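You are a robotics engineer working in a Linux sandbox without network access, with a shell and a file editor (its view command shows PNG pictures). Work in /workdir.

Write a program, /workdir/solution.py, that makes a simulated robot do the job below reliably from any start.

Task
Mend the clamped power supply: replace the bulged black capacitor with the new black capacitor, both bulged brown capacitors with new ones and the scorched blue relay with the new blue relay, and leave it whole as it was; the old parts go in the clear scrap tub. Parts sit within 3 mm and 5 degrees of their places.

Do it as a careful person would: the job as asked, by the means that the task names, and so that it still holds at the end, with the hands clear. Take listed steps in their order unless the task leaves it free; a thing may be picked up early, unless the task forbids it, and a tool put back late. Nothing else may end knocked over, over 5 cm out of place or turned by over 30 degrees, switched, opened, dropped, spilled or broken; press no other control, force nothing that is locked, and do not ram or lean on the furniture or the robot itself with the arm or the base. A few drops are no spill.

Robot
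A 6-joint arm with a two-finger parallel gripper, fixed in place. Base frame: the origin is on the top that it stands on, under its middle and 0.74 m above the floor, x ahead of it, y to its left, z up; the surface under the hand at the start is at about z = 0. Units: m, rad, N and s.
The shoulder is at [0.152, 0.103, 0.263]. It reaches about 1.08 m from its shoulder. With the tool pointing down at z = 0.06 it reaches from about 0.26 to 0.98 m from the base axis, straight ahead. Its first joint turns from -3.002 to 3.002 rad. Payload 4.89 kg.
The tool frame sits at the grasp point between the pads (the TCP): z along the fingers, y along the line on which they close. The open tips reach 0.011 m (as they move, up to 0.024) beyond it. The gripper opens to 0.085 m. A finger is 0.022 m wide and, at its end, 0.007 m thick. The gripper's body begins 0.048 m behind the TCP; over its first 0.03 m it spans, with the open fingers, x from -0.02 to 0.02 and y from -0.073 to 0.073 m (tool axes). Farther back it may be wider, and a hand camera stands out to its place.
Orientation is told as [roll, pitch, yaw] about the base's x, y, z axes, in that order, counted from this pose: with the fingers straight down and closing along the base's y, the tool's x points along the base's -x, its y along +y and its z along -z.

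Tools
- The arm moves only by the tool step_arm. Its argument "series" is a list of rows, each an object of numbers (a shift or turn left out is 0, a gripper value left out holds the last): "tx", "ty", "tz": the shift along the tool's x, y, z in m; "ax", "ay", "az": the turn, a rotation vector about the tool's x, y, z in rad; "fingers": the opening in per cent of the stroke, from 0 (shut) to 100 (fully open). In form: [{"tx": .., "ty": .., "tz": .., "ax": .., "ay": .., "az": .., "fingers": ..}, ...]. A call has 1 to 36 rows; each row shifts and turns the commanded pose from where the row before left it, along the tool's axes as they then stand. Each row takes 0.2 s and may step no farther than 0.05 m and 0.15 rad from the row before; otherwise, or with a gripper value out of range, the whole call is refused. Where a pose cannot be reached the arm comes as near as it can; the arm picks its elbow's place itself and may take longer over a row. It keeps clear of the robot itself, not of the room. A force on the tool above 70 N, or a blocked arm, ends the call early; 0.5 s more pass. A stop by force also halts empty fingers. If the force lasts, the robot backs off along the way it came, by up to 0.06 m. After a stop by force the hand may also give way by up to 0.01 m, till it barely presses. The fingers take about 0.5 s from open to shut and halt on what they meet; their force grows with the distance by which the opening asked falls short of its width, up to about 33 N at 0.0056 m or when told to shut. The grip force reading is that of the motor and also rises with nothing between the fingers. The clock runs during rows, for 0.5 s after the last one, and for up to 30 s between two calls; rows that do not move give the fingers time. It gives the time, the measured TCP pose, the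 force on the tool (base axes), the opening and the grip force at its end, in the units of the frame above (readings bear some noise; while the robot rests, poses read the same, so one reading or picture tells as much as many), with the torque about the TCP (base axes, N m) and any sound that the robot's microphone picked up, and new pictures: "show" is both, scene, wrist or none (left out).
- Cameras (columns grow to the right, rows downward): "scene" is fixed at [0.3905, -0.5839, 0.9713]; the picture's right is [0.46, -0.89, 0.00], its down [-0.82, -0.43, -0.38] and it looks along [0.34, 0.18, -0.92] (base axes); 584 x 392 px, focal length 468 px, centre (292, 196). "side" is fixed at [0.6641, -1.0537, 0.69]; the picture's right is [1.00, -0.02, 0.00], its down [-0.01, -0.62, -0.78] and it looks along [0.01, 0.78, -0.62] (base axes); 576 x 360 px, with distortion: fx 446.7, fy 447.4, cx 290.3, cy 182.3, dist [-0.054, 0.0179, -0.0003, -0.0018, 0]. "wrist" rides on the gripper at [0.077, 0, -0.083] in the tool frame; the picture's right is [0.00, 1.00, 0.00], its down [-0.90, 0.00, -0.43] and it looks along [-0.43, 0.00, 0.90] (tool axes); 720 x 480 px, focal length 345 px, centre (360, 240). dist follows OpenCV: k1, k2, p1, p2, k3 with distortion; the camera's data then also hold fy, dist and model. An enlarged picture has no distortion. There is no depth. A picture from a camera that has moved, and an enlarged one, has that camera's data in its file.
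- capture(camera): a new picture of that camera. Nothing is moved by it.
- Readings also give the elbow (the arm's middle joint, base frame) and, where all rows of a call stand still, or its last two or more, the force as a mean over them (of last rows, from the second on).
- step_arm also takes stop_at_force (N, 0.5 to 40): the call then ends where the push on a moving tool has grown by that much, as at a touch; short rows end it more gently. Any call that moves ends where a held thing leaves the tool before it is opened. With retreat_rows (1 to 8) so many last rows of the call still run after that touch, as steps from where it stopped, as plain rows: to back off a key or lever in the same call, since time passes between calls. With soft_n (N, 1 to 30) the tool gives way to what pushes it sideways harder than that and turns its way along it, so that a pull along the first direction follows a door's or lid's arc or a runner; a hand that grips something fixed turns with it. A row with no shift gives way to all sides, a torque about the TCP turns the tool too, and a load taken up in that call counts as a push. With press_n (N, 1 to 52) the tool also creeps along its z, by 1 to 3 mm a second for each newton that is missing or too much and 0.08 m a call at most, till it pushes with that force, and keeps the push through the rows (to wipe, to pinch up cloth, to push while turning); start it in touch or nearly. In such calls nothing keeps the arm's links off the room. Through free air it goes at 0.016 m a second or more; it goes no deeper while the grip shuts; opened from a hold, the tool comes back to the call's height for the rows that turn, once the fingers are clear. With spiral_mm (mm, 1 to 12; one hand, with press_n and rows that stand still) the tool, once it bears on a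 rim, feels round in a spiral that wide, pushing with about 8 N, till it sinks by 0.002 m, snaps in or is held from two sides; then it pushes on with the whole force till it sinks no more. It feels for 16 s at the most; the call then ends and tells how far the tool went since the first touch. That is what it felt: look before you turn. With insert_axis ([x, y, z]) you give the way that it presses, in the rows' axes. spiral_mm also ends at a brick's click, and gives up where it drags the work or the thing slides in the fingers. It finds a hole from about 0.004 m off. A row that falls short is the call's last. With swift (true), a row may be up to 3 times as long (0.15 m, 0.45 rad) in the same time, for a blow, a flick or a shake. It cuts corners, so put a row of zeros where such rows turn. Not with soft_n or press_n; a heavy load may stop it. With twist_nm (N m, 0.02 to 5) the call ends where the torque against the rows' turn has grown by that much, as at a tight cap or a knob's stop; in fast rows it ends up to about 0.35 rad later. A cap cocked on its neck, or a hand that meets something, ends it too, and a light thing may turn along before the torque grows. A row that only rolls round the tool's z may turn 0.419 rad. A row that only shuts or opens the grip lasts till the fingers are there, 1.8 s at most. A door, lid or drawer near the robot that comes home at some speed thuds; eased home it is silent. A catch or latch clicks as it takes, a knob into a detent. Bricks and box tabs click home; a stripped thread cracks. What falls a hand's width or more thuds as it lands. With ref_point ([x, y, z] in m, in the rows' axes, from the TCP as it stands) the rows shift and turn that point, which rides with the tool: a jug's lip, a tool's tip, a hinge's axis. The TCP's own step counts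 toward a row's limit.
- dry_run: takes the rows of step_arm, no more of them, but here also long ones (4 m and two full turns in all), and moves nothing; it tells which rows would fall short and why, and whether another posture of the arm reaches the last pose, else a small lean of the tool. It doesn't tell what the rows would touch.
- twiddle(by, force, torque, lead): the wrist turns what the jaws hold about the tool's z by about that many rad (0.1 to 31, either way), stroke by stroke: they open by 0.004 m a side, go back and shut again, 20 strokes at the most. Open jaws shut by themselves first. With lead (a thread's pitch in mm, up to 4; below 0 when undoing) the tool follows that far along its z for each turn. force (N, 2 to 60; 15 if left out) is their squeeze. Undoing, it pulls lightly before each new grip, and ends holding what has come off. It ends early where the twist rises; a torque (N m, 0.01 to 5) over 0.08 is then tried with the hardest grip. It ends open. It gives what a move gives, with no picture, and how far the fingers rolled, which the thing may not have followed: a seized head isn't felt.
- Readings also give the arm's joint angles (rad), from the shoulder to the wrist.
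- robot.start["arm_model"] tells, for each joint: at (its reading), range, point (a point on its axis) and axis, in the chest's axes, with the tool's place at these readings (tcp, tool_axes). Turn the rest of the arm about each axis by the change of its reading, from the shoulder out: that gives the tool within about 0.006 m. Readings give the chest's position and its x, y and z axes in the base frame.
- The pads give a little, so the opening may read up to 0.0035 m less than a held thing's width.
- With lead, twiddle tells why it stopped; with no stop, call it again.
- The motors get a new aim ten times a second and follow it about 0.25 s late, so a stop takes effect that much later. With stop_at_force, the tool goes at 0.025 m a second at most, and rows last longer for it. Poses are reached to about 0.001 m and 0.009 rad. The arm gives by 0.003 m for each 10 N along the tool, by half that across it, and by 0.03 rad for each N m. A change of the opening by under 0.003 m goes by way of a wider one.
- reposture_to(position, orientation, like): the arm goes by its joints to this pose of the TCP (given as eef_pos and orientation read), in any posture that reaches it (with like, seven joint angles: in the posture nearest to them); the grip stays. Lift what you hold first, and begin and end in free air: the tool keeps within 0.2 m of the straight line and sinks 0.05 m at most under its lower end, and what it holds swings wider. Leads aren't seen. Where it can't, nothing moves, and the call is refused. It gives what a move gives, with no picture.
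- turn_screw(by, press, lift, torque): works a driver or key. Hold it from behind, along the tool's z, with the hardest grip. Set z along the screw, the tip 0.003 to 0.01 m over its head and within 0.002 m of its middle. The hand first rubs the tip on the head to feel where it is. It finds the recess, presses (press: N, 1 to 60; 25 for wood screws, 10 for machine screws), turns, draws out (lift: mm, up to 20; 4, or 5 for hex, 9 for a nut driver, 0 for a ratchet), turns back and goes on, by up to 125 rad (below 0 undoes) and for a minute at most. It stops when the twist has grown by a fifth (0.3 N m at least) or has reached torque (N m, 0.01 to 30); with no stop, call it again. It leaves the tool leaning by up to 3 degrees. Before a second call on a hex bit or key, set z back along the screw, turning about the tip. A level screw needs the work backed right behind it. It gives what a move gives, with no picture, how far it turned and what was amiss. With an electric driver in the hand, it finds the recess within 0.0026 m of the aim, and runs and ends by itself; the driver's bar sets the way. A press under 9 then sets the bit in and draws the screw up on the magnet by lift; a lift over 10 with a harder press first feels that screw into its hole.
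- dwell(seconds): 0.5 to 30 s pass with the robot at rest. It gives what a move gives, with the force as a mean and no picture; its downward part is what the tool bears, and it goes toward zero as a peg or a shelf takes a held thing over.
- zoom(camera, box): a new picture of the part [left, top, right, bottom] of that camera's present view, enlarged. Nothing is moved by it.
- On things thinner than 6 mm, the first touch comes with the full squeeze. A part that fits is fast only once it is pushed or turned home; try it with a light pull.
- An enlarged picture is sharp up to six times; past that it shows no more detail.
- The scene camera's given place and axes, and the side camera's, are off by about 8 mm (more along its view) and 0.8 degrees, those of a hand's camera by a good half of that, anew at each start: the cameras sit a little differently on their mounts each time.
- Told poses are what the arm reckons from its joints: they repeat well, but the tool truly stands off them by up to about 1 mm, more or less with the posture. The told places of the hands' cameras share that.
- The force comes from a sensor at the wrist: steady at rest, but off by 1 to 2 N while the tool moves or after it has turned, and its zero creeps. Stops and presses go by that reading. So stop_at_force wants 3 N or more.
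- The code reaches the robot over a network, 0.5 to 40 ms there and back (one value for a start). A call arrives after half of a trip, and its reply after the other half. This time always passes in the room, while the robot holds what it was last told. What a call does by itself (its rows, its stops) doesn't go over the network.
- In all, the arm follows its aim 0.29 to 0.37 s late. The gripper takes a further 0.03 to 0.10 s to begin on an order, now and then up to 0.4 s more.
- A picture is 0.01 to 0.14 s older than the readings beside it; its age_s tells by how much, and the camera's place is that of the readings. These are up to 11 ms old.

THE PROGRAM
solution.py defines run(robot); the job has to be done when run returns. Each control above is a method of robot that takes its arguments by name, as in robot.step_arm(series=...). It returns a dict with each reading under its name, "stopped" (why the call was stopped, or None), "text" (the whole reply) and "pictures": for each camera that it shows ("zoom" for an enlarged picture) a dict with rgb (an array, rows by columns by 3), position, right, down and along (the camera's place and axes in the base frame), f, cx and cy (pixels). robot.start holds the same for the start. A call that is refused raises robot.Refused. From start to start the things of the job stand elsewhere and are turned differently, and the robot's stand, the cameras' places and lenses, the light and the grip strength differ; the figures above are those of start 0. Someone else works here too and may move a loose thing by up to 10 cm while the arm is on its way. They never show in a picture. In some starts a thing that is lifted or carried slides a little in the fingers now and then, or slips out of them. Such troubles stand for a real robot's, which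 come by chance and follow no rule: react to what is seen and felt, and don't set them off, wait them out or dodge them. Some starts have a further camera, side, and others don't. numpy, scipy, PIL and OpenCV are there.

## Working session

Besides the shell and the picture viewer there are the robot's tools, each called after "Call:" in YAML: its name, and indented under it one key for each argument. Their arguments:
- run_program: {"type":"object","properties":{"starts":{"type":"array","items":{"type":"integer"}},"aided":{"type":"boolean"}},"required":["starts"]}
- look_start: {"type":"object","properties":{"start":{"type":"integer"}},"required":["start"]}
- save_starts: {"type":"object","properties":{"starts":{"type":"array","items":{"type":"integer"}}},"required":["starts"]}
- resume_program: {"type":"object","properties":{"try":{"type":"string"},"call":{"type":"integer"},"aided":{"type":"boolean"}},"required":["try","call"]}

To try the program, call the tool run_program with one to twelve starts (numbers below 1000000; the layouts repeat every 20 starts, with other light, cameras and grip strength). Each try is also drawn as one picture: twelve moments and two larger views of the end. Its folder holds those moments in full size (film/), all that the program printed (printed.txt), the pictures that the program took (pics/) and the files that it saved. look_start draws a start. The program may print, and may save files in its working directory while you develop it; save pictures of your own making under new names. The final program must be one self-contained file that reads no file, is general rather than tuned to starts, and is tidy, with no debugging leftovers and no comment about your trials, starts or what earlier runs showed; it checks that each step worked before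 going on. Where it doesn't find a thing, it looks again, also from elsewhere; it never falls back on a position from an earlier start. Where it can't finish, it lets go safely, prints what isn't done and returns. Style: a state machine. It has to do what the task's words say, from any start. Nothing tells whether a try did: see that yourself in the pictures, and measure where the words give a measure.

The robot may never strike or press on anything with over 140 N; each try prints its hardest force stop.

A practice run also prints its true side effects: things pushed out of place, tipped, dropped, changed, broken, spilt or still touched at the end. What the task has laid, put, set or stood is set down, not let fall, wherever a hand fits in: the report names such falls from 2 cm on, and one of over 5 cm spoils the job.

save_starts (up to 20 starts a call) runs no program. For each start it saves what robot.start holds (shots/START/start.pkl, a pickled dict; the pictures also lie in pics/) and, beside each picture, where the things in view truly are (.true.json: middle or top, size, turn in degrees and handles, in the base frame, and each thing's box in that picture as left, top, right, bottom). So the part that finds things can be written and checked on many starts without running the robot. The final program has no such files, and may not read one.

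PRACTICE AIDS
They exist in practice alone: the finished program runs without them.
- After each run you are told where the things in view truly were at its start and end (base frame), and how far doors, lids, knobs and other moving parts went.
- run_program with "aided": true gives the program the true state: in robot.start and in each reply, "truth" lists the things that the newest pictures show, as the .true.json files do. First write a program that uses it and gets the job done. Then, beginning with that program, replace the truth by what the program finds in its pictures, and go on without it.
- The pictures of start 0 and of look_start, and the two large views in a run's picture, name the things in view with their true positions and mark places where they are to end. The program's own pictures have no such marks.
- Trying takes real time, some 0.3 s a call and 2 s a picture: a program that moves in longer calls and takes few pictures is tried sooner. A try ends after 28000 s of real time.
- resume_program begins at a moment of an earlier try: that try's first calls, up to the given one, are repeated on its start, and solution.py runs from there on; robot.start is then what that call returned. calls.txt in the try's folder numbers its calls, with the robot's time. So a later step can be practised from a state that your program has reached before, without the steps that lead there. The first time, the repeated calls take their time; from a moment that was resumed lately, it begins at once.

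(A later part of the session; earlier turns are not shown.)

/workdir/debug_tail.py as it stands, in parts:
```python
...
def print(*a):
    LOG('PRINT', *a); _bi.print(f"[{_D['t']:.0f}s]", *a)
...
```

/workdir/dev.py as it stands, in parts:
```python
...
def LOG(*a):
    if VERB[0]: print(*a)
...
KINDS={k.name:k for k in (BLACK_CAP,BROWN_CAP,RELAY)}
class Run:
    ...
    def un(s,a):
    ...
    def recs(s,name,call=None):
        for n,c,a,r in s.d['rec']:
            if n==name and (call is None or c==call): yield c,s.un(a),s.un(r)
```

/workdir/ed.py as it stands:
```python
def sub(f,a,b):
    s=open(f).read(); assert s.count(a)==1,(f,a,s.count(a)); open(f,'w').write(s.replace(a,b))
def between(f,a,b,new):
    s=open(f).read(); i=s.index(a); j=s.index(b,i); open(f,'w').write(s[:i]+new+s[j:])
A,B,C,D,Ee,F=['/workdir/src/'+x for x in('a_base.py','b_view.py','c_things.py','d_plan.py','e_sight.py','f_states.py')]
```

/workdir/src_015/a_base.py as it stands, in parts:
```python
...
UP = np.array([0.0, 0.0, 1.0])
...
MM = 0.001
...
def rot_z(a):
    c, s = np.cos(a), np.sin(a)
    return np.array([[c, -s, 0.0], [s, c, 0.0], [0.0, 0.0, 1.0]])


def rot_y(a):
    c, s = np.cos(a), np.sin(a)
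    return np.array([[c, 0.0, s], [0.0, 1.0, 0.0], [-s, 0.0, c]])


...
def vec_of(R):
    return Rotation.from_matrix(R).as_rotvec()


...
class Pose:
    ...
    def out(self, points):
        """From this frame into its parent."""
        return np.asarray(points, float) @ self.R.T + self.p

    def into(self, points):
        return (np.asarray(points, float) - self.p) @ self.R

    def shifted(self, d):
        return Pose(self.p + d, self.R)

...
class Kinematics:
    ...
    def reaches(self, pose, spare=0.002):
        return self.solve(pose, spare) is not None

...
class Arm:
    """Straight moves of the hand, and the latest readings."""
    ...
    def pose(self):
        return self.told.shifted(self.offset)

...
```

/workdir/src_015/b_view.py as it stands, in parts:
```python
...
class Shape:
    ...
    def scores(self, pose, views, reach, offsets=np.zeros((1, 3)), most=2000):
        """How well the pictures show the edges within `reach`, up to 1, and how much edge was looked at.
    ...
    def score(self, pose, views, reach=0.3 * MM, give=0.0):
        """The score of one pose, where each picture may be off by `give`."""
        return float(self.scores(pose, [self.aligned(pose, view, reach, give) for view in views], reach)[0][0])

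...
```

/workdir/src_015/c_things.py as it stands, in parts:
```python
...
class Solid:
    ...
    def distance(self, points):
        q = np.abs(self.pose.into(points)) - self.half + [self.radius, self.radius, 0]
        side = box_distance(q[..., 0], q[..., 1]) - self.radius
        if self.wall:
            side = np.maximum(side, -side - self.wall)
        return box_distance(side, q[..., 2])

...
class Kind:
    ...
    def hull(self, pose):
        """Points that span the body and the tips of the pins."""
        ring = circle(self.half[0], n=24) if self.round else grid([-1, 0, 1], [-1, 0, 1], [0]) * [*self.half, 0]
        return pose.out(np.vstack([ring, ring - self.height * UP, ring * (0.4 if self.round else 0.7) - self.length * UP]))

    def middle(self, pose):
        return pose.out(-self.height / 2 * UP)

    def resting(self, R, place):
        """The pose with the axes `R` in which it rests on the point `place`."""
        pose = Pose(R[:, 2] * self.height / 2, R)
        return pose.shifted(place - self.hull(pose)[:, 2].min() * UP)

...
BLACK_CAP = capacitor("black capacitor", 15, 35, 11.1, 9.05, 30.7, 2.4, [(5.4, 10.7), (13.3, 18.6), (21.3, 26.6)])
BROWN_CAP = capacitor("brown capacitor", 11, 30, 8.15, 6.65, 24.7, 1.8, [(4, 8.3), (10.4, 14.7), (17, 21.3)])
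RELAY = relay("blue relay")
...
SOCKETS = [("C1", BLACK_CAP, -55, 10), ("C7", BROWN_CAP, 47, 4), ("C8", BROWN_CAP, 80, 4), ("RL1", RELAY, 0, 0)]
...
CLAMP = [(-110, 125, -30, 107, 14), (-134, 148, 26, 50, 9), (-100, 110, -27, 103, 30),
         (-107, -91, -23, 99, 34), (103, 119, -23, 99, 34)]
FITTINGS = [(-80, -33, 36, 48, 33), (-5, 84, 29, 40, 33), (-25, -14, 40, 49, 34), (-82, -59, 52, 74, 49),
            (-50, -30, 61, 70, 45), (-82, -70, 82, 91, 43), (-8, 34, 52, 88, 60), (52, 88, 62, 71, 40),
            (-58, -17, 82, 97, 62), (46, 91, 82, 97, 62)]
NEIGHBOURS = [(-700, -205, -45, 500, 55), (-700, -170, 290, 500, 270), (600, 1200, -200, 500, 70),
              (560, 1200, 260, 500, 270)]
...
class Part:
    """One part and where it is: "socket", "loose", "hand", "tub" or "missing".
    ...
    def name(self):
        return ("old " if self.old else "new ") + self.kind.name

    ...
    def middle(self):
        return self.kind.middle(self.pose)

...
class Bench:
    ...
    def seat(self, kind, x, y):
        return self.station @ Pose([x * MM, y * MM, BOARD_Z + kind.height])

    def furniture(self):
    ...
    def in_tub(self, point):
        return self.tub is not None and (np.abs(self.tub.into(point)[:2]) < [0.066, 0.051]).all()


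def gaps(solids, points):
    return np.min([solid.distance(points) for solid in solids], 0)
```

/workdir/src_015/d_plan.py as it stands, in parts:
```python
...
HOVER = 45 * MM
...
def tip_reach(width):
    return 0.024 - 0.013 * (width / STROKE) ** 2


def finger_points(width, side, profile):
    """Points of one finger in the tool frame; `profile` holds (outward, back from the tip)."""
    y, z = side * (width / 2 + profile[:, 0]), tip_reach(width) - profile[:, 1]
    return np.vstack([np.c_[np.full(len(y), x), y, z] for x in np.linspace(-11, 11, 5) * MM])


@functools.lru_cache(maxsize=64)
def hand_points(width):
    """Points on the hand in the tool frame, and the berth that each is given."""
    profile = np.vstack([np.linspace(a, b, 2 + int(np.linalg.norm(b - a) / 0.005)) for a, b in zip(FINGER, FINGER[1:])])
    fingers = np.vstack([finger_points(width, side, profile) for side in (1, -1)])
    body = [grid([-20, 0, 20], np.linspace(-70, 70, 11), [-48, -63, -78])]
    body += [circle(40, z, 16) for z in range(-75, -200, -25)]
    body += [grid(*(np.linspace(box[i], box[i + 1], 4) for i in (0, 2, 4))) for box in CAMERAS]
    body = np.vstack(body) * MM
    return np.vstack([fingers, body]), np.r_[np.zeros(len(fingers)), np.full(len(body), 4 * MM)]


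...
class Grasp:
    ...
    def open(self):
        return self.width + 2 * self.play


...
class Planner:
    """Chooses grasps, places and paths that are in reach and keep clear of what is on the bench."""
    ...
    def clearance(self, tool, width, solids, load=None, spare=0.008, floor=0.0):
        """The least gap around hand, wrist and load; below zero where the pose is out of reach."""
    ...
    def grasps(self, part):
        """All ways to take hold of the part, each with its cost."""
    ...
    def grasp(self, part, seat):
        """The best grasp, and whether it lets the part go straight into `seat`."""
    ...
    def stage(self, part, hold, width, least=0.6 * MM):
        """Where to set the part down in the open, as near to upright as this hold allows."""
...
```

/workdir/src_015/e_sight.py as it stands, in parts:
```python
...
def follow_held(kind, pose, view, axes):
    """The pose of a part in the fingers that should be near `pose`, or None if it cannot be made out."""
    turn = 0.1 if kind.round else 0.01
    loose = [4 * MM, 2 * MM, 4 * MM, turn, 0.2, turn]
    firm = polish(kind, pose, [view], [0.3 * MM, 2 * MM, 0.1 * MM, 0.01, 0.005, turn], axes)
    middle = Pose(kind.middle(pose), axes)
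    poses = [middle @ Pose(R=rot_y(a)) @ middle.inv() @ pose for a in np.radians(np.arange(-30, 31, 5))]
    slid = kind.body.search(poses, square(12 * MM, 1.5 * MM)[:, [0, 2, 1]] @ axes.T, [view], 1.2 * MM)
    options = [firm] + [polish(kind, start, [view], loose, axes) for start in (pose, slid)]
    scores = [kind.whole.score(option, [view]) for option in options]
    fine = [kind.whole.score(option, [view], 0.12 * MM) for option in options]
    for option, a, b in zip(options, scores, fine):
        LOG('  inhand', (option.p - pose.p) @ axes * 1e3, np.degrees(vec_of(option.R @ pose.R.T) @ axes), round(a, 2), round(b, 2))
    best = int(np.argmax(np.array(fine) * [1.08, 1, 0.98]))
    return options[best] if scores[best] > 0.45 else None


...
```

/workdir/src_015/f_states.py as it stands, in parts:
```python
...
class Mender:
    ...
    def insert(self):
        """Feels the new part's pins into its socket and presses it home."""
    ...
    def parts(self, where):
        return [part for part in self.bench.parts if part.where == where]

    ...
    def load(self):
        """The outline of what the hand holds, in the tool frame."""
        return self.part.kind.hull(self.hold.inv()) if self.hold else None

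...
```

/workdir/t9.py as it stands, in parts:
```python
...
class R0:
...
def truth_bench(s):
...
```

```bash
cd /workdir && (time python t9.py > t9_before.txt) 2>&1 | grep real; python - <<'EOF'
from ed import *
sub(D,"""    return np.vstack([fingers, body]), np.r_[np.zeros(len(fingers)), np.full(len(body), 4 * MM)]
""","""    knuckles = fingers[:, 2] < tip_reach(width) - 28 * MM
    return np.vstack([fingers, body]), np.r_[2.5 * MM * knuckles, np.full(len(body), 4 * MM)]
""")
sub(Ee,"""    scores = [kind.whole.score(option, [view]) for option in options]
    fine = [kind.whole.score(option, [view], 0.12 * MM) for option in options]
    for option, a, b in zip(options, scores, fine):
        LOG('  inhand', (option.p - pose.p) @ axes * 1e3, np.degrees(vec_of(option.R @ pose.R.T) @ axes), round(a, 2), round(b, 2))
    best = int(np.argmax(np.array(fine) * [1.08, 1, 0.98]))
    return options[best] if scores[best] > 0.45 else None
""","""    merits = np.array([kind.whole.score(option, [view], 0.12 * MM) for option in options]) * [1.08, 1, 0.98]
    LOG('  inhand', [(((o.p - pose.p) @ axes * 1e3).round(1).tolist(), round(np.degrees(vec_of(o.R @ pose.R.T) @ axes)[1], 1), round(m, 2)) for o, m in zip(options, merits)])
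    best = options[merits.argmax()]
    return best if kind.whole.score(best, [view]) > 0.45 else None
""")
EOF
python t9.py > t9_after.txt; diff t9_before.txt t9_after.txt | sed 's/ [0-9]*s//g' | cut -c1-330 | awk '{k=$2; l=$0; sub(/^[<>] /,"",l); if($1=="<") a[k]=l; else if($1==">" && a[k]!=l){print "< " a[k]; print "> " l}}'; python t17.py 015_start154 015_start15 015_start147 015_start170 015_start128 015_start133 014_start17 014_start11 014_start6 2>&1| grep -E "chosen|^01"
```

```text
real	1m23.891s
< 0:  L0 [[42.  3.] 0] C1 ok L0 [[18. 33.] 0] C7 ok L0 [[ 24. -27.] 0] C8 D(w22 lean0 yaw164 gap8.3) L0 [[-6. -3.] 0] RL1 ok
> 0:  L0 [[42.  3.] 0] C1 ok L0 [[6. 9.] 0] C7 ok L0 [[ 24. -27.] 0] C8 D(w22 lean0 yaw164 gap8.3) L0 [[-30.   9.] 0] RL1 ok
< 1:  L0 [[42.  3.] 0] C1 ok L0 [[18. 33.] 0] C7 R(w22 lean0 yaw-70 gap5.2)->up1 C7 D(w22 lean0 yaw0 gap13.2) L0 [[ 24. -27.] 0] C8 ok L0 [[-6. -3.] 0] RL1 ok
> 1:  L0 [[42.  3.] 0] C1 ok L0 [[6. 9.] 0] C7 R(w22 lean0 yaw-70 gap5.2)->up1 C7 D(w22 lean0 yaw0 gap13.2) L0 [[ 24. -27.] 0] C8 ok L0 [[-30.   9.] 0] RL1 ok
< 2:  L0 [[42.  3.] 0] C1 ok L0 [[18. 33.] 0] C7 ok L0 [[ 24. -27.] 0] C8 ok L0 [[-6. -3.] 0] RL1 ok
> 2:  L0 [[42.  3.] 0] C1 ok L0 [[6. 9.] 0] C7 ok L0 [[ 24. -27.] 0] C8 ok L0 [[-30.   9.] 0] RL1 ok
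< 3:  L0 [[42.  3.] 0] C1 R(w30 lean-15 yaw-35 gap1.7)->up0 C1 R(w30 lean45 yaw0 gap4.1)->up1 C1 D(w30 lean0 yaw0 gap13.6) L0 [[18. 33.] 0] C7 D(w22 lean0 yaw171 gap13.2) L0 [[ 24. -27.] 0] C8 ok L0 [[-6. -3.] 0] RL1 ok
> 3:  L0 [[42.  3.] 0] C1 R(w30 lean-15 yaw-35 gap1.7)->up0 C1 R(w30 lean45 yaw0 gap4.1)->up1 C1 D(w30 lean0 yaw0 gap13.6) L0 [[6. 9.] 0] C7 D(w22 lean0 yaw171 gap13.2) L0 [[ 24. -27.] 0] C8 ok L0 [[-30.   9.] 0] RL1 ok
< 4:  L0 [[42.  3.] 0] C1 D(w30 lean0 yaw-22 gap5.5) L0 [[18. 33.] 0] C7 ok L0 [[ 24. -27.] 0] C8 D(w22 lean0 yaw-89 gap4.7) L0 [[-6. -3.] 0] RL1 ok
> 4:  L0 [[42.  3.] 0] C1 D(w30 lean0 yaw-22 gap5.5) L0 [[6. 9.] 0] C7 ok L0 [[ 24. -27.] 0] C8 D(w22 lean0 yaw-89 gap4.7) L0 [[-30.   9.] 0] RL1 ok
< 5:  L0 [[42.  3.] 0] C1 D(w30 lean0 yaw-84 gap8.4) L0 [[18. 33.] 0] C7 ok L0 [[ 24. -27.] 0] C8 ok L0 [[-6. -3.] 0] RL1 D(w30 lean0 yaw89 gap12.6)
> 5:  L0 [[42.  3.] 0] C1 D(w30 lean0 yaw-84 gap8.4) L0 [[6. 9.] 0] C7 ok L0 [[ 24. -27.] 0] C8 ok L0 [[-30.   9.] 0] RL1 D(w30 lean0 yaw89 gap12.6)
< 6:  L0 [[42.  3.] 0] C1 ok L0 [[18. 33.] 0] C7 ok L0 [[ 24. -27.] 0] C8 R(w22 lean45 yaw105 gap4.1)->up1 C8 D(w22 lean0 yaw0 gap13.2) L0 [[-6. -3.] 0] RL1 ok
> 6:  L0 [[42.  3.] 0] C1 ok L0 [[6. 9.] 0] C7 ok L0 [[ 24. -27.] 0] C8 R(w22 lean45 yaw105 gap4.1)->up1 C8 D(w22 lean0 yaw0 gap13.2) L0 [[-30.   9.] 0] RL1 ok
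< 7:  L0 [[42.  3.] 0] C1 NONE L0 [[18. 33.] 0] C7 D(w22 lean15 yaw135 gap2.4) L0 [[ 24. -27.] 0] C8 D(w22 lean15 yaw73 gap6.1) L0 [[-6. -3.] 0] RL1 ok
> 7:  L0 [[42.  3.] 0] C1 NONE L0 [[6. 9.] 0] C7 D(w22 lean15 yaw135 gap2.4) L0 [[ 24. -27.] 0] C8 D(w22 lean15 yaw73 gap6.1) L0 [[-30.   9.] 0] RL1 ok
< 8:  L15 [[42.  3.] 0] C1 ok L15 [[6. 3.] 0] C7 R(w22 lean-35 yaw159 gap7.6)->up1 C7 D(w22 lean0 yaw0 gap13.2) L15 [[  6. -27.] 0] C8 ok L15 [[-30.   9.] 0] RL1 ok
> 8:  L15 [[24.  9.] 0] C1 ok L15 [[-12.   3.] 0] C7 R(w22 lean-35 yaw159 gap7.6)->up1 C7 D(w22 lean0 yaw0 gap13.2) L15 [[ 12. -27.] 0] C8 ok L15 [[-42.  -3.] 0] RL1 ok
< 9:  L0 [[42.  3.] 0] C1 ok L0 [[18. 33.] 0] C7 ok L0 [[ 24. -27.] 0] C8 D(w22 lean15 yaw51 gap10.7) L0 [[-6. -3.] 0] RL1 ok
> 9:  L0 [[42.  3.] 0] C1 ok L0 [[6. 9.] 0] C7 ok L0 [[ 24. -27.] 0] C8 D(w22 lean15 yaw51 gap10.7) L0 [[-30.   9.] 0] RL1 ok
< 10:  L15 [[42.  3.] 0] C1 ok L15 [[6. 3.] 0] C7 R(w22 lean35 yaw28 gap8.5)->up1 C7 D(w22 lean0 yaw0 gap13.2) L15 [[  6. -27.] 0] C8 R(w22 lean-25 yaw61 gap1.5)->up0 C8 R(w22 lean45 yaw0 gap4.1)->up1 C8 D(w22 lean0 yaw0 gap13.2) L15 [[-30.   9.] 0] RL1 ok
> 10:  L15 [[24.  9.] 0] C1 ok L15 [[-12.   3.] 0] C7 R(w22 lean35 yaw28 gap8.5)->up1 C7 D(w22 lean0 yaw0 gap13.2) L15 [[ 12. -27.] 0] C8 R(w22 lean-25 yaw61 gap1.5)->up0 C8 R(w22 lean45 yaw0 gap4.1)->up1 C8 D(w22 lean0 yaw0 gap13.2) L15 [[-42.  -3.] 0] RL1 ok
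< 11:  L0 [[42.  3.] 0] C1 D(w30 lean15 yaw-19 gap11.0) L0 [[18. 33.] 0] C7 ok L0 [[ 24. -27.] 0] C8 ok L0 [[-6. -3.] 0] RL1 D(w16 lean15 yaw9 gap9.4)
> 11:  L0 [[42.  3.] 0] C1 D(w30 lean15 yaw-19 gap11.0) L0 [[6. 9.] 0] C7 ok L0 [[ 24. -27.] 0] C8 ok L0 [[-30.   9.] 0] RL1 D(w16 lean15 yaw9 gap9.4)
< 12:  L15 [[42.  3.] 0] C1 ok L15 [[6. 3.] 0] C7 ok L15 [[  6. -27.] 0] C8 ok L15 [[-30.   9.] 0] RL1 D(w16 lean0 yaw-137 gap2.0)
> 12:  L15 [[24.  9.] 0] C1 ok L15 [[-12.   3.] 0] C7 ok L15 [[ 12. -27.] 0] C8 ok L15 [[-42.  -3.] 0] RL1 D(w16 lean0 yaw-137 gap2.0)
< 13:  L15 [[42.  3.] 0] C1 R(w30 lean-45 yaw-157 gap2.3)->up1 C1 D(w30 lean0 yaw0 gap13.6) L15 [[6. 3.] 0] C7 ok L15 [[  6. -27.] 0] C8 R(w22 lean-15 yaw-133 gap8.8)->up1 C8 D(w22 lean0 yaw0 gap13.2) L15 [[-30.   9.] 0] RL1 ok
> 13:  L15 [[24.  9.] 0] C1 R(w30 lean-45 yaw-157 gap2.3)->up1 C1 D(w30 lean0 yaw0 gap13.6) L15 [[-12.   3.] 0] C7 ok L15 [[ 12. -27.] 0] C8 R(w22 lean-15 yaw-133 gap8.8)->up1 C8 D(w22 lean0 yaw0 gap13.2) L15 [[-42.   3.] 0] RL1 ok
< 14:  L0 [[42.  3.] 0] C1 R(w41 lean0 yaw85 gap2.6)->up0 C1 R(w30 lean-35 yaw90 gap7.4)->up1 C1 D(w30 lean0 yaw30 gap13.6) L0 [[6. 9.] 0] C7 ok L0 [[ 24. -27.] 0] C8 ok L0 [[-30.  15.] 0] RL1 ok
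> 14:  L0 [[42.  3.] 0] C1 R(w41 lean0 yaw85 gap2.6)->up0 C1 R(w30 lean-35 yaw90 gap7.4)->up1 C1 D(w30 lean0 yaw30 gap13.6) L0 [[6. 9.] 0] C7 ok L0 [[ 24. -27.] 0] C8 ok L0 [[-30.   9.] 0] RL1 ok
< 15:  L15 [[42.  3.] 0] C1 R(w30 lean0 yaw100 gap2.0)->up0 C1 R(w30 lean45 yaw0 gap4.1)->up1 C1 D(w30 lean0 yaw0 gap13.6) L15 [[6. 3.] 0] C7 ok L15 [[  6. -27.] 0] C8 D(w22 lean15 yaw32 gap18.7) L15 [[-30.   9.] 0] RL1 ok
> 15:  L15 [[24.  9.] 0] C1 R(w30 lean0 yaw100 gap2.0)->up0 C1 R(w30 lean45 yaw0 gap4.1)->up1 C1 D(w30 lean0 yaw0 gap13.6) L15 [[-12.   3.] 0] C7 ok L15 [[ 12. -27.] 0] C8 D(w22 lean15 yaw32 gap18.7) L15 [[-42.  -3.] 0] RL1 ok
< 16:  L0 [[42.  3.] 0] C1 ok L0 [[18. 33.] 0] C7 ok L0 [[ 24. -27.] 0] C8 ok L0 [[-6. -3.] 0] RL1 ok
> 16:  L0 [[42.  3.] 0] C1 ok L0 [[6. 9.] 0] C7 ok L0 [[ 24. -27.] 0] C8 ok L0 [[-30.   9.] 0] RL1 ok
< 17:  L0 [[42.  3.] 0] C1 ok L0 [[18. 33.] 0] C7 R(w22 lean25 yaw47 gap9.4)->up1 C7 D(w22 lean0 yaw0 gap13.2) L0 [[ 24. -27.] 0] C8 D(w22 lean0 yaw148 gap13.2) L0 [[-6. -3.] 0] RL1 ok
> 17:  L0 [[42.  3.] 0] C1 ok L0 [[6. 9.] 0] C7 R(w22 lean25 yaw47 gap9.4)->up1 C7 D(w22 lean0 yaw0 gap13.2) L0 [[ 24. -27.] 0] C8 D(w22 lean0 yaw148 gap13.2) L0 [[-30.   9.] 0] RL1 ok
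< 18:  L0 [[42.  3.] 0] C1 R(w30 lean25 yaw-170 gap2.0)->up1 C1 D(w30 lean0 yaw-60 gap13.6) L0 [[18. 33.] 0] C7 ok L0 [[ 24. -27.] 0] C8 ok L0 [[-6. -3.] 0] RL1 ok
> 18:  L0 [[42.  3.] 0] C1 R(w30 lean0 yaw-170 gap3.7)->up0 C1 R(w30 lean45 yaw0 gap4.1)->up1 C1 D(w30 lean0 yaw0 gap13.6) L0 [[6. 9.] 0] C7 ok L0 [[ 24. -27.] 0] C8 ok L0 [[-30.   9.] 0] RL1 ok
< 19:  L0 [[42.  3.] 0] C1 ok L0 [[18. 33.] 0] C7 ok L0 [[ 24. -27.] 0] C8 ok L0 [[-6. -3.] 0] RL1 D(w30 lean0 yaw77 gap12.6)
> 19:  L0 [[42.  3.] 0] C1 ok L0 [[6. 9.] 0] C7 ok L0 [[ 24. -27.] 0] C8 ok L0 [[-30.   9.] 0] RL1 D(w30 lean0 yaw77 gap12.6)
015_start154 new black capacitor [209.  86.  14.] [0.08 1.   0.01]
  chosen (np.float64(0.03), 0.006, 0, array([  0.,  12., -17.]), np.float64(5.8))
015_start15 new black capacitor [-146.    2.   15.] [-0.99 -0.17  0.02]
  chosen (np.float64(0.03), 0.006, 25, array([ -4., -20.,  -8.]), np.float64(2.3))
015_start147 new black capacitor [146.  75.  15.] [0.55 0.83 0.01]
  chosen (np.float64(0.03), 0.0025, 35, array([-10., -15.,   3.]), np.float64(2.6))
015_start170 new brown capacitor [ 21. 128.  11.] [-0.88  0.47  0.  ]
  chosen None
014_start11 new brown capacitor [ 303. -135.   11.] [0.75 0.66 0.02]
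  chosen (np.float64(0.022), 0.006, 0, array([  1.,  17., -15.]), np.float64(5.8))
014_start6 new brown capacitor [363.  10.  11.] [0.97 0.25 0.01]
  chosen (np.float64(0.022), 0.006, 0, array([  2.,  17., -15.]), np.float64(5.8))
```

```bash
cd /workdir && cp src/d_plan.py /tmp/d_new.py && cp src_015/d_plan.py src/d_plan.py && RUNS="015_start154 015_start15 015_start147 015_start170 015_start128 015_start133 014_start17 014_start11 014_start6 014_start13 013_start18 013_start7 012_start3 012_start10"; python t17.py $RUNS 2>&1| grep -E "chosen|^01" | sed 's/np.float64//g' | paste - - > t17_before.txt
python - <<'EOF'
from ed import *
sub(D,"""    y, z = side * (width / 2 + profile[:, 0]), tip_reach(width) - profile[:, 1]
    return np.vstack([np.c_[np.full(len(y), x), y, z] for x in np.linspace(-11, 11, 5) * MM])
""","""    y, z = side * (width / 2 + profile[:, 0]), tip_reach(width) - profile[:, 1]
    breadth = np.interp(profile[:, 1], [28 * MM, 40 * MM], [11 * MM, 15 * MM])
    return np.vstack([np.c_[x * breadth, y, z] for x in np.linspace(-1, 1, 5)])
""")
EOF
python t17.py $RUNS 2>&1| grep -E "chosen|^01" | sed 's/np.float64//g' | paste - - > t17_after.txt; cat t17_before.txt; echo; cat t17_after.txt; python t9.py > t9_after.txt; diff t9_before.txt t9_after.txt | sed 's/ [0-9]*s//g' | cut -c1-330 | awk '{k=$2; l=$0; sub(/^[<>] /,"",l); if($1=="<") a[k]=l; else if($1==">" && a[k]!=l){print "> " l}}'
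```

```text
015_start154 new black capacitor [209.  86.  14.] [0.08 1.   0.01]	  chosen ((0.03), 0.006, 25, array([ 1., 17., -9.]), (1.7))
015_start15 new black capacitor [-146.    2.   15.] [-0.99 -0.17  0.02]	  chosen ((0.03), 0.006, 25, array([ -4., -20.,  -8.]), (2.3))
015_start147 new black capacitor [146.  75.  15.] [0.55 0.83 0.01]	  chosen ((0.03), 0.0025, 35, array([-10., -15.,   3.]), (2.6))
015_start170 new brown capacitor [ 21. 128.  11.] [-0.88  0.47  0.  ]	  chosen ((0.022), 0.0025, 35, array([ -2., -19.,   4.]), (1.4))
014_start11 new brown capacitor [ 303. -135.   11.] [0.75 0.66 0.02]	  chosen ((0.022), 0.006, 0, array([  1.,  17., -15.]), (5.8))
014_start6 new brown capacitor [363.  10.  11.] [0.97 0.25 0.01]	  chosen ((0.022), 0.006, 0, array([  2.,  17., -15.]), (5.8))
013_start18 new black capacitor [-40. -67.  15.] [ 0.16 -0.99 -0.  ]	  chosen ((0.03), 0.006, 45, array([ -2., -11.,  -6.]), (4.2))
013_start7 new black capacitor [145.  74.  15.] [0.55 0.83 0.  ]	  chosen ((0.03), 0.0025, 35, array([-10., -15.,   2.]), (2.2))
013_start7 new brown capacitor [269. -60.  11.] [-0.79  0.62  0.01]	  chosen ((0.022), 0.0025, 0, array([-20.,  -4., -15.]), (2.6))
012_start3 new black capacitor [-28. -64.  14.] [-0.58 -0.82  0.01]	  chosen ((0.03), 0.006, 0, array([ -3.,  12., -17.]), (5.4))
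012_start10 new brown capacitor [ 21. 129.  11.] [-0.88  0.48  0.01]	  chosen ((0.022), 0.0025, 35, array([ -2., -19.,   4.]), (2.2))

015_start154 new black capacitor [209.  86.  14.] [0.08 1.   0.01]	  chosen ((0.03), 0.006, 0, array([  0.,  12., -17.]), (5.8))
015_start15 new black capacitor [-146.    2.   15.] [-0.99 -0.17  0.02]	  chosen ((0.03), 0.006, 25, array([ -4., -20.,  -8.]), (2.3))
015_start147 new black capacitor [146.  75.  15.] [0.55 0.83 0.01]	  chosen ((0.03), 0.0025, 35, array([-10., -15.,   3.]), (2.6))
015_start170 new brown capacitor [ 21. 128.  11.] [-0.88  0.47  0.  ]	  chosen None
014_start11 new brown capacitor [ 303. -135.   11.] [0.75 0.66 0.02]	  chosen ((0.022), 0.006, 0, array([  1.,  17., -15.]), (5.8))
014_start6 new brown capacitor [363.  10.  11.] [0.97 0.25 0.01]	  chosen ((0.022), 0.006, 0, array([  2.,  17., -15.]), (5.8))
013_start18 new black capacitor [-40. -67.  15.] [ 0.16 -0.99 -0.  ]	  chosen ((0.03), 0.006, 45, array([ -2., -11.,  -6.]), (4.2))
013_start7 new black capacitor [145.  74.  15.] [0.55 0.83 0.  ]	  chosen ((0.03), 0.0025, 35, array([-10., -15.,   2.]), (2.2))
013_start7 new brown capacitor [269. -60.  11.] [-0.79  0.62  0.01]	  chosen ((0.022), 0.0025, 0, array([-20.,  -4., -15.]), (2.6))
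012_start3 new black capacitor [-28. -64.  14.] [-0.58 -0.82  0.01]	  chosen ((0.03), 0.006, 0, array([ -3.,  12., -17.]), (5.4))
012_start10 new brown capacitor [ 21. 129.  11.] [-0.88  0.48  0.01]	  chosen ((0.022), 0.0025, 35, array([ -2., -19.,   4.]), (0.7))
> 8:  L15 [[42.  3.] 0] C1 ok L15 [[6. 3.] 0] C7 R(w22 lean-35 yaw159 gap7.6)->up1 C7 D(w22 lean0 yaw0 gap13.2) L15 [[-30.   3.] 0] C8 ok L15 [[-12. -27.] 0] RL1 ok
> 10:  L15 [[42.  3.] 0] C1 ok L15 [[6. 3.] 0] C7 R(w22 lean35 yaw28 gap8.5)->up1 C7 D(w22 lean0 yaw0 gap13.2) L15 [[-30.   3.] 0] C8 R(w22 lean-25 yaw61 gap1.5)->up0 C8 R(w22 lean45 yaw0 gap4.1)->up1 C8 D(w22 lean0 yaw0 gap13.2) L15 [[-12. -27.] 0] RL1 ok
> 11:  L0 [[42.  3.] 0] C1 D(w30 lean15 yaw-19 gap11.0) L0 [[18. 33.] 0] C7 ok L0 [[ 24. -27.] 0] C8 ok L0 [[-6. -3.] 0] RL1 D(w16 lean15 yaw9 gap9.0)
> 12:  L15 [[42.  3.] 0] C1 ok L15 [[6. 3.] 0] C7 ok L15 [[-30.   3.] 0] C8 ok L15 [[-12. -27.] 0] RL1 D(w16 lean0 yaw-137 gap2.0)
> 13:  L15 [[42.  3.] 0] C1 R(w30 lean-45 yaw-157 gap2.3)->up1 C1 D(w30 lean0 yaw0 gap13.6) L15 [[6. 3.] 0] C7 ok L15 [[-30.   3.] 0] C8 R(w22 lean-15 yaw-133 gap8.8)->up1 C8 D(w22 lean0 yaw0 gap13.2) L15 [[-12. -27.] 0] RL1 ok
> 15:  L15 [[42.  3.] 0] C1 R(w30 lean0 yaw100 gap2.0)->up0 C1 R(w30 lean45 yaw0 gap4.1)->up1 C1 D(w30 lean0 yaw0 gap13.6) L15 [[6. 3.] 0] C7 ok L15 [[-30.   3.] 0] C8 D(w22 lean15 yaw32 gap18.7) L15 [[-12. -27.] 0] RL1 ok
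> 18:  L0 [[42.  3.] 0] C1 R(w30 lean25 yaw-170 gap1.3)->up1 C1 D(w30 lean0 yaw-60 gap13.6) L0 [[18. 33.] 0] C7 ok L0 [[ 24. -27.] 0] C8 ok L0 [[-6. -3.] 0] RL1 ok
```

```bash
cd /workdir && cat > t31.py <<'EOF'
from t9 import *
def closest(P,tool,width,solids):
    pts,berth=hand_points(round(width,3)); W=tool.out(pts); res=[]
    for i,s in enumerate(solids):
        d=s.distance(W)-berth; j=d.argmin()
        if d[j]<0.005: res.append((round(d[j]*1e3,1),i,np.round(pts[j]*1e3).astype(int).tolist()))
    res.append((round((W[:,2]-berth).min()*1e3,1),'floor'))
    return [tuple(float(x) if isinstance(x,float) else x for x in r) for r in sorted(res,key=lambda r:r[0])[:3]]
for run in sys.argv[1:]:
    R=Run(run); B=R.un(R.d['bench'])
    arm=Arm(R0(R.d['start'])); P=Planner(arm,B); seen=set()
    for c,a,r in R.recs('recognise'):
        if r and r[1].R[2,2]<0.5 and len(a[0])==4 and r[0].name not in seen:
            seen.add(r[0].name); B2=a[4]; P.bench=B2
            part=Part(r[0],False,'loose',r[1])
            print(run,part.name,np.round(B2.station.into(part.middle)*1e3),np.round(part.pose.R[:,2]@B2.station.R,2), B2.card and np.round(B2.station.into(B2.card.p)*1e3))
            solids=B2.solids(without=part); rows=[]
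            for c,g in P.grasps(part):
                t=part.pose@g.tool
                rows.append((P.clearance(t,g.open,solids),c,g,arm.kinematics.reaches(t.shifted(HOVER*UP),0.004)))
            rows.sort(key=lambda r:-r[0])
            for gap,c,g,r in rows[:8]:
                print('  ',round(gap*1e3,1),round(c,2),g.width,g.play,round(np.degrees(g.lean)),r,np.round(g.tool.p*1e3), P.stage(part,g.tool,g.open,3*MM) is not None,closest(P,part.pose@g.tool,g.open,solids))
EOF
python t31.py 015_start170 012_start10 015_start147; python - <<'EOF'
import sys; sys.path.insert(0,'/workdir')
from dev import *
for i,b in enumerate(CLAMP+FITTINGS+NEIGHBOURS): print(i,b,end='; ')
EOF
```

```text
015_start170 new brown capacitor [ 21. 128.  11.] [-0.88  0.47  0.  ] [ 63. 266.   0.]
   0.3 2.02 0.022 0.0025 35 True [ -2. -19.   4.] True [(0.3, 13, [-15, -46, -20]), (2.3, 2, [-11, -27, 15]), (3.6, 0, [-6, -21, 23])]
   0.3 2.22 0.022 0.0025 -35 True [ -2. -19.   4.] True [(0.3, 13, [15, 46, -20]), (2.3, 2, [11, 27, 15]), (3.6, 0, [6, 21, 23])]
   -0.3 1.84 0.022 0.0025 35 True [ -2. -16.   3.] True [(-0.3, 13, [-15, -46, -25]), (1.3, 0, [-11, -21, 23]), (1.5, 2, [-11, -27, 15])]
   -0.3 2.04 0.022 0.0025 -35 True [ -2. -16.   3.] False [(-0.3, 13, [15, 46, -25]), (1.3, 0, [11, 21, 23]), (1.5, 2, [11, 27, 15])]
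   -0.3 1.75 0.022 0.0025 25 True [ -3. -21.   1.] True [(-0.3, 13, [-8, -46, -25]), (1.2, 2, [-11, -27, 15]), (2.2, 0, [-11, -21, 23])]
   -0.3 1.95 0.022 0.0025 -25 True [ -3. -21.   1.] True [(-0.3, 13, [8, 46, -25]), (1.2, 2, [11, 27, 15]), (2.2, 0, [11, 21, 23])]
   -0.4 1.31 0.022 0.0025 15 True [ -2. -19.  -4.] True [(-0.4, 13, [0, -47, -29]), (-0.1, 0, [-11, -23, 20]), (-0.1, 2, [-11, -27, 15])]
   -0.4 1.51 0.022 0.0025 -15 True [ -2. -19.  -4.] True [(-0.4, 13, [0, 47, -29]), (-0.1, 0, [11, 23, 20]), (-0.1, 2, [11, 27, 15])]
012_start10 new brown capacitor [ 21. 129.  11.] [-0.88  0.48  0.01] [ 63. 266.  -0.]
   0.7 2.02 0.022 0.0025 35 True [ -2. -19.   4.] True [(0.7, 13, [-15, -46, -20]), (2.8, 2, [-11, -27, 15]), (4.0, 0, [-6, -23, 20])]
   0.7 2.22 0.022 0.0025 -35 True [ -2. -19.   4.] True [(0.7, 13, [15, 46, -20]), (2.8, 2, [11, 27, 15]), (4.0, 0, [6, 23, 20])]
   0.4 1.84 0.022 0.0025 35 True [ -2. -16.   3.] True [(0.4, 13, [-15, -46, -25]), (1.5, 0, [-11, -21, 23]), (2.0, 2, [-11, -27, 15])]
   0.4 2.04 0.022 0.0025 -35 True [ -2. -16.   3.] False [(0.4, 13, [15, 46, -25]), (1.5, 0, [11, 21, 23]), (2.0, 2, [11, 27, 15])]
   0.4 1.75 0.022 0.0025 25 True [ -2. -21.   1.] True [(0.4, 13, [-8, -46, -25]), (1.7, 2, [-11, -27, 15]), (2.4, 0, [-11, -21, 23])]
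   0.4 1.95 0.022 0.0025 -25 True [ -2. -21.   1.] True [(0.4, 13, [8, 46, -25]), (1.7, 2, [11, 27, 15]), (2.4, 0, [11, 21, 23])]
   -0.1 1.82 0.022 0.0025 35 True [ -2. -19.  -2.] True [(-0.1, 2, [-11, -27, 15]), (0.4, 13, [20, -70, -48]), (1.2, 0, [-6, -21, 23])]
   -0.1 2.02 0.022 0.0025 -35 True [ -2. -19.  -2.] True [(-0.1, 2, [11, 27, 15]), (0.4, 13, [-20, 70, -48]), (1.2, 0, [6, 21, 23])]
015_start147 new black capacitor [146.  75.  15.] [0.55 0.83 0.01] [ 71. 291.   0.]
   2.6 2.02 0.03 0.0025 35 True [-10. -15.   3.] True [(2.6, 4, [-11, -31, 14]), (4.2, 0, [0, -25, 22]), (9.4, 'floor')]
   2.6 2.22 0.03 0.0025 -35 True [-10. -15.   3.] True [(2.6, 4, [11, 31, 14]), (4.2, 0, [0, 25, 22]), (9.4, 'floor')]
   1.6 1.84 0.03 0.0025 35 True [ -9. -13.   1.] True [(1.6, 4, [-11, -31, 14]), (2.0, 0, [-6, -25, 22]), (3.7, 21, [6, 29, 16])]
   1.6 2.04 0.03 0.0025 -35 True [ -9. -13.   1.] True [(1.6, 4, [11, 31, 14]), (2.0, 0, [6, 25, 22]), (3.7, 21, [-6, -29, 16])]
   1.3 1.75 0.03 0.0025 25 True [-11. -17.  -1.] True [(1.3, 4, [-11, -31, 14]), (3.8, 0, [-6, -25, 22]), (11.1, 'floor')]
   1.3 1.95 0.03 0.0025 -25 True [-11. -17.  -1.] True [(1.3, 4, [11, 31, 14]), (3.8, 0, [6, 25, 22]), (11.1, 'floor')]
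   0.6 1.57 0.03 0.0025 25 True [-10. -14.  -2.] True [(0.6, 4, [-11, -31, 14]), (1.0, 0, [-6, -25, 22]), (3.9, 21, [6, 29, 16])]
   0.6 1.77 0.03 0.0025 -25 True [-10. -14.  -2.] True [(0.6, 4, [11, 31, 14]), (1.0, 0, [6, 25, 22]), (3.9, 21, [-6, -29, 16])]
0 (-110, 125, -30, 107, 14); 1 (-134, 148, 26, 50, 9); 2 (-100, 110, -27, 103, 30); 3 (-107, -91, -23, 99, 34); 4 (103, 119, -23, 99, 34); 5 (-80, -33, 36, 48, 33); 6 (-5, 84, 29, 40, 33); 7 (-25, -14, 40, 49, 34); 8 (-82, -59, 52, 74, 49); 9 (-50, -30, 61, 70, 45); 10 (-82, -70, 82, 91, 43); 11 (-8, 34, 52, 88, 60); 12 (52, 88, 62, 71, 40); 13 (-58, -17, 82, 97, 62); 14 (46, 91, 82, 97, 62); 15 (-700, -205, -45, 500, 55); 16 (-700, -170, 290, 500, 270); 17 (600, 1200, -200, 500, 70); 18 (560, 1200, 260, 500, 270); 
```

```bash
cd /workdir && cat > t32.py <<'EOF'
from t9 import *
for s in range(20):
    B=truth_bench(s); arm=Arm(R0(pickle.load(open(f'shots/{s}/start.pkl','rb'))))
    out=f'{s}: st{np.round(B.station.p[:2]*1e3)} y{np.degrees(B.station.yaw):.0f} tub{np.round(B.station.into(B.tub.p)[:2]*1e3)} |'
    for p in B.parts[4:]:
        F=B.furniture(); c=p.middle.copy(); c[2]=0.008
        d=[float(f.distance(c)) for f in F]; j=int(np.argmin(d))
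        others=[np.linalg.norm((q.middle-p.middle)[:2]) for q in B.parts[4:] if q is not p]
        out+=f" {p.kind.name[:3]}{'' if p.upright else '_L'}{np.round(B.station.into(p.middle)[:2]*1e3).astype(int)} d{d[j]*1e3:.0f}/{j} o{min(others)*1e3:.0f}"
    print(out)
EOF
python t32.py
```

```text
0: st[ 557. -285.] y-45 tub[250. 163.] | bla[346 -58] d37/21 o195 bro[ 134 -121] d91/0 o76 bro[152 -47] d31/21 o76 blu[ 30 -67] d37/0 o116
1: st[ 557. -285.] y-45 tub[250. 163.] | bla[ 183 -132] d102/21 o74 bro[248  80] d14/21 o164 bro[337 -57] d31/21 o164 blu[147 -68] d44/0 o74
2: st[ 521. -249.] y-45 tub[250. 163.] | bla[  7 -74] d44/0 o206 bro[367 -53] d51/21 o102 bro[266 -64] d34/21 o77 blu[ 209 -115] d85/21 o77
3: st[ 450. -179.] y-45 tub[250. 164.] | bla_L[-29 -60] d30/0 o85 bro[369 116] d48/19 o311 bro[ 163 -116] d87/21 o115 blu[ 51 -91] d61/0 o85
4: st[ 486. -214.] y-45 tub[250. 163.] | bla[151 -17] d26/0 o115 bro[388 170] d67/19 o189 bro[350 -15] d28/21 o125 blu[245 -83] d53/21 o115
5: st[ 450. -179.] y-45 tub[250. 164.] | bla[-28 -52] d22/0 o107 bro[ 76 -75] d45/0 o76 bro[147 -48] d29/0 o76 blu[244 -64] d34/21 o98
6: st[ 486. -214.] y-45 tub[250. 163.] | bla[ 88 190] d73/22 o269 bro[164 -68] d40/21 o134 bro_L[361   6] d39/21 o146 blu[ 287 -120] d90/21 o134
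7: st[ 557. -285.] y-45 tub[250. 163.] | bla_L[140  74] d15/0 o143 bro[104 230] d33/22 o160 bro[359 -22] d37/21 o238 blu[106 -65] d35/0 o143
8: st[ 592. -320.] y-45 tub[250. 163.] | bla[-146  -60] d47/0 o314 bro[393  48] d71/21 o309 bro[100 145] d38/0 o309 blu[ 140 -190] d160/0 o314
9: st[ 521. -249.] y-45 tub[250. 163.] | bla[320 -88] d58/21 o126 bro[ 81 -82] d52/0 o239 bro[415  80] d94/21 o74 blu[359  32] d37/21 o74
10: st[ 592. -320.] y-45 tub[250. 163.] | bla[266 -96] d66/21 o113 bro[406  38] d84/21 o194 bro_L[ 23 123] d16/0 o277 blu[ 156 -120] d93/21 o113
11: st[ 556. -285.] y-45 tub[250. 164.] | bla[363 -25] d41/21 o148 bro[ 228 -127] d97/21 o52 bro[202 -82] d52/21 o52 blu[361 123] d39/19 o148
12: st[ 592. -320.] y-45 tub[250. 163.] | bla[247 -86] d56/21 o108 bro[ 105 -159] d129/0 o96 bro[140 -69] d42/0 o96 blu[141  93] d16/0 o163
13: st[645. 192.] y0 tub[250. 163.] | bla[440  56] d118/21 o87 bro[ 113 -102] d72/0 o276 bro[359  24] d37/21 o87 blu[ 15 194] d69/22 o312
14: st[ 521. -249.] y-45 tub[251. 168.] | bla_L[206  83] d17/21 o81 bro[163  13] d15/21 o81 bro[ 237 -115] d85/21 o148 blu[386  37] d64/21 o186
15: st[ 592. -320.] y-45 tub[250. 163.] | bla_L[-143   -1] d28/1 o270 bro[ 108 -100] d70/0 o69 bro[360 -21] d38/21 o196 blu[170 -70] d41/21 o69
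16: st[ 486. -214.] y-45 tub[250. 163.] | bla[129 -96] d66/0 o64 bro[  74 -129] d99/0 o64 bro[ 278 -108] d78/21 o150 blu[414 114] d93/19 o260
17: st[ 521. -249.] y-45 tub[250. 163.] | bla[107 165] d58/0 o246 bro[453 138] d131/19 o346 bro[ 127 -117] d87/0 o68 blu[177 -71] d41/21 o68
18: st[ 521. -249.] y-45 tub[250. 163.] | bla_L[-37 -65] d35/0 o196 bro[ 146 -136] d108/0 o111 bro[356  -8] d34/21 o141 blu[ 252 -103] d73/21 o111
19: st[ 486. -214.] y-45 tub[250. 163.] | bla[339 -79] d52/21 o53 bro[147 -45] d27/0 o72 bro[ 112 -108] d78/0 o72 blu[286 -81] d51/21 o53
```

```bash
cd /workdir && nproc && cat > t33.py <<'EOF'
import os
os.environ['OMP_NUM_THREADS']='1'; os.environ['OPENBLAS_NUM_THREADS']='1'
from t9 import *
from multiprocessing import Pool
cv2.setNumThreads(1)
def case(i):
    rng=np.random.default_rng(i); s=int(rng.integers(20))
    B=truth_bench(s); B.parts=B.parts[:4]
    arm=Arm(R0(pickle.load(open(f'shots/{s}/start.pkl','rb')))); P=Planner(arm,B)
    k=[BLACK_CAP,BROWN_CAP,BROWN_CAP,RELAY][int(rng.integers(4))]; lying=rng.random()<0.5
    F=B.furniture()
    while True:
        R=rot_z(rng.uniform(0,7))
        if lying: R=R@rot_y(np.pi/2)@rot_z(rng.integers(4)*np.pi/2)
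        pose=k.resting(R,B.station.out([rng.uniform(-.16,.42),rng.uniform(-.12,.22),0]))
        if B.in_tub(k.middle(pose)): continue
        h=k.hull(pose); h=np.vstack([h,(h+np.roll(h,len(h)//3,0))/2])
        g=gaps(F,h).min()
        if 0.0005<g<0.015: break
    part=Part(k,False,'loose',pose); B.parts.append(part)
    n,_,x,y=[q for q in SOCKETS if q[1] is k][0]; seat=B.seat(k,x,y)
    B.parts=[p for p in B.parts if p is part or np.linalg.norm(p.pose.p-seat.p)>0.001]
    gr,d=P.grasp(part,seat); solids=B.solids(part)
    best=max([P.clearance(part.pose@q.tool,q.open,solids) for c,q in P.grasps(part)]) if gr is None else P.clearance(part.pose@gr.tool,gr.open,solids)
    return i,s,k.name,lying,np.round(B.station.into(part.middle)[:2]*1e3),np.round(pose.R[:,2]@B.station.R,2),round(g*1e3,1),gr is not None,round(best*1e3,1)
if __name__=='__main__':
    with Pool(os.cpu_count()) as p: res=p.map(case,range(int(sys.argv[1])))
    for name in KINDS:
        for lying in (False,True):
            r=[x for x in res if x[2]==name and x[3]==lying]; print(name,lying,len(r),sum(not x[7] for x in r))
    for x in res:
        if not x[7]: print(*x)
EOF
time python t33.py 240
```

```text
2
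black capacitor False 23 0
black capacitor True 22 2
brown capacitor False 67 2
brown capacitor True 53 6
blue relay False 44 9
blue relay True 31 4
28 13 blue relay False [348. 203.] [0. 0. 1.] 12.5 False -3.5
31 10 blue relay True [345. 186.] [0.46 0.89 0.  ] 10.9 False -3.3
41 13 blue relay False [334. 140.] [0. 0. 1.] 1.0 False -3.8
62 8 brown capacitor False [322.  97.] [0. 0. 1.] 6.7 False -0.3
85 14 black capacitor True [351. 150.] [-0.63 -0.77  0.  ] 5.6 False -3.0
93 19 blue relay False [348. 149.] [0. 0. 1.] 8.4 False 0.0
100 15 blue relay False [340. 152.] [0. 0. 1.] 2.7 False -3.4
107 2 brown capacitor True [354. 180.] [-0.79  0.62  0.  ] 13.4 False -0.7
115 12 brown capacitor False [230.  93.] [0. 0. 1.] 1.6 False -2.1
128 14 brown capacitor True [-126.   77.] [0.14 0.99 0.  ] 2.5 False -2.0
137 9 blue relay True [333. 215.] [-0.2  -0.98  0.  ] 2.0 False -3.5
145 10 brown capacitor True [351. 112.] [0.83 0.56 0.  ] 15.0 False -3.0
147 1 blue relay False [159. 144.] [0. 0. 1.] 4.3 False -3.4
153 13 blue relay False [353. 173.] [0. 0. 1.] 14.0 False -2.4
164 11 black capacitor True [348. 203.] [-0.74  0.67  0.  ] 3.6 False -3.1
166 18 brown capacitor True [288.  78.] [-1.    0.04  0.  ] 0.6 False -0.0
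178 11 blue relay True [-88. -43.] [-0.96 -0.29  0.  ] 1.5 False -2.5
197 18 blue relay False [342. 168.] [0. 0. 1.] 2.7 False -3.5
202 3 brown capacitor True [162. 114.] [0.18 0.98 0.  ] 2.7 False -0.4
206 10 blue relay True [339.  93.] [0.91 0.42 0.  ] 12.3 False -3.3
208 17 blue relay False [158. 195.] [0. 0. 1.] 5.1 False -3.0
216 19 blue relay False [231.  88.] [0. 0. 1.] 1.1 False -3.3
224 16 brown capacitor True [316.  88.] [ 0.69 -0.73  0.  ] 1.5 False -1.6
real	2m14.649s
user	4m3.874s
sys	0m0.429s
```

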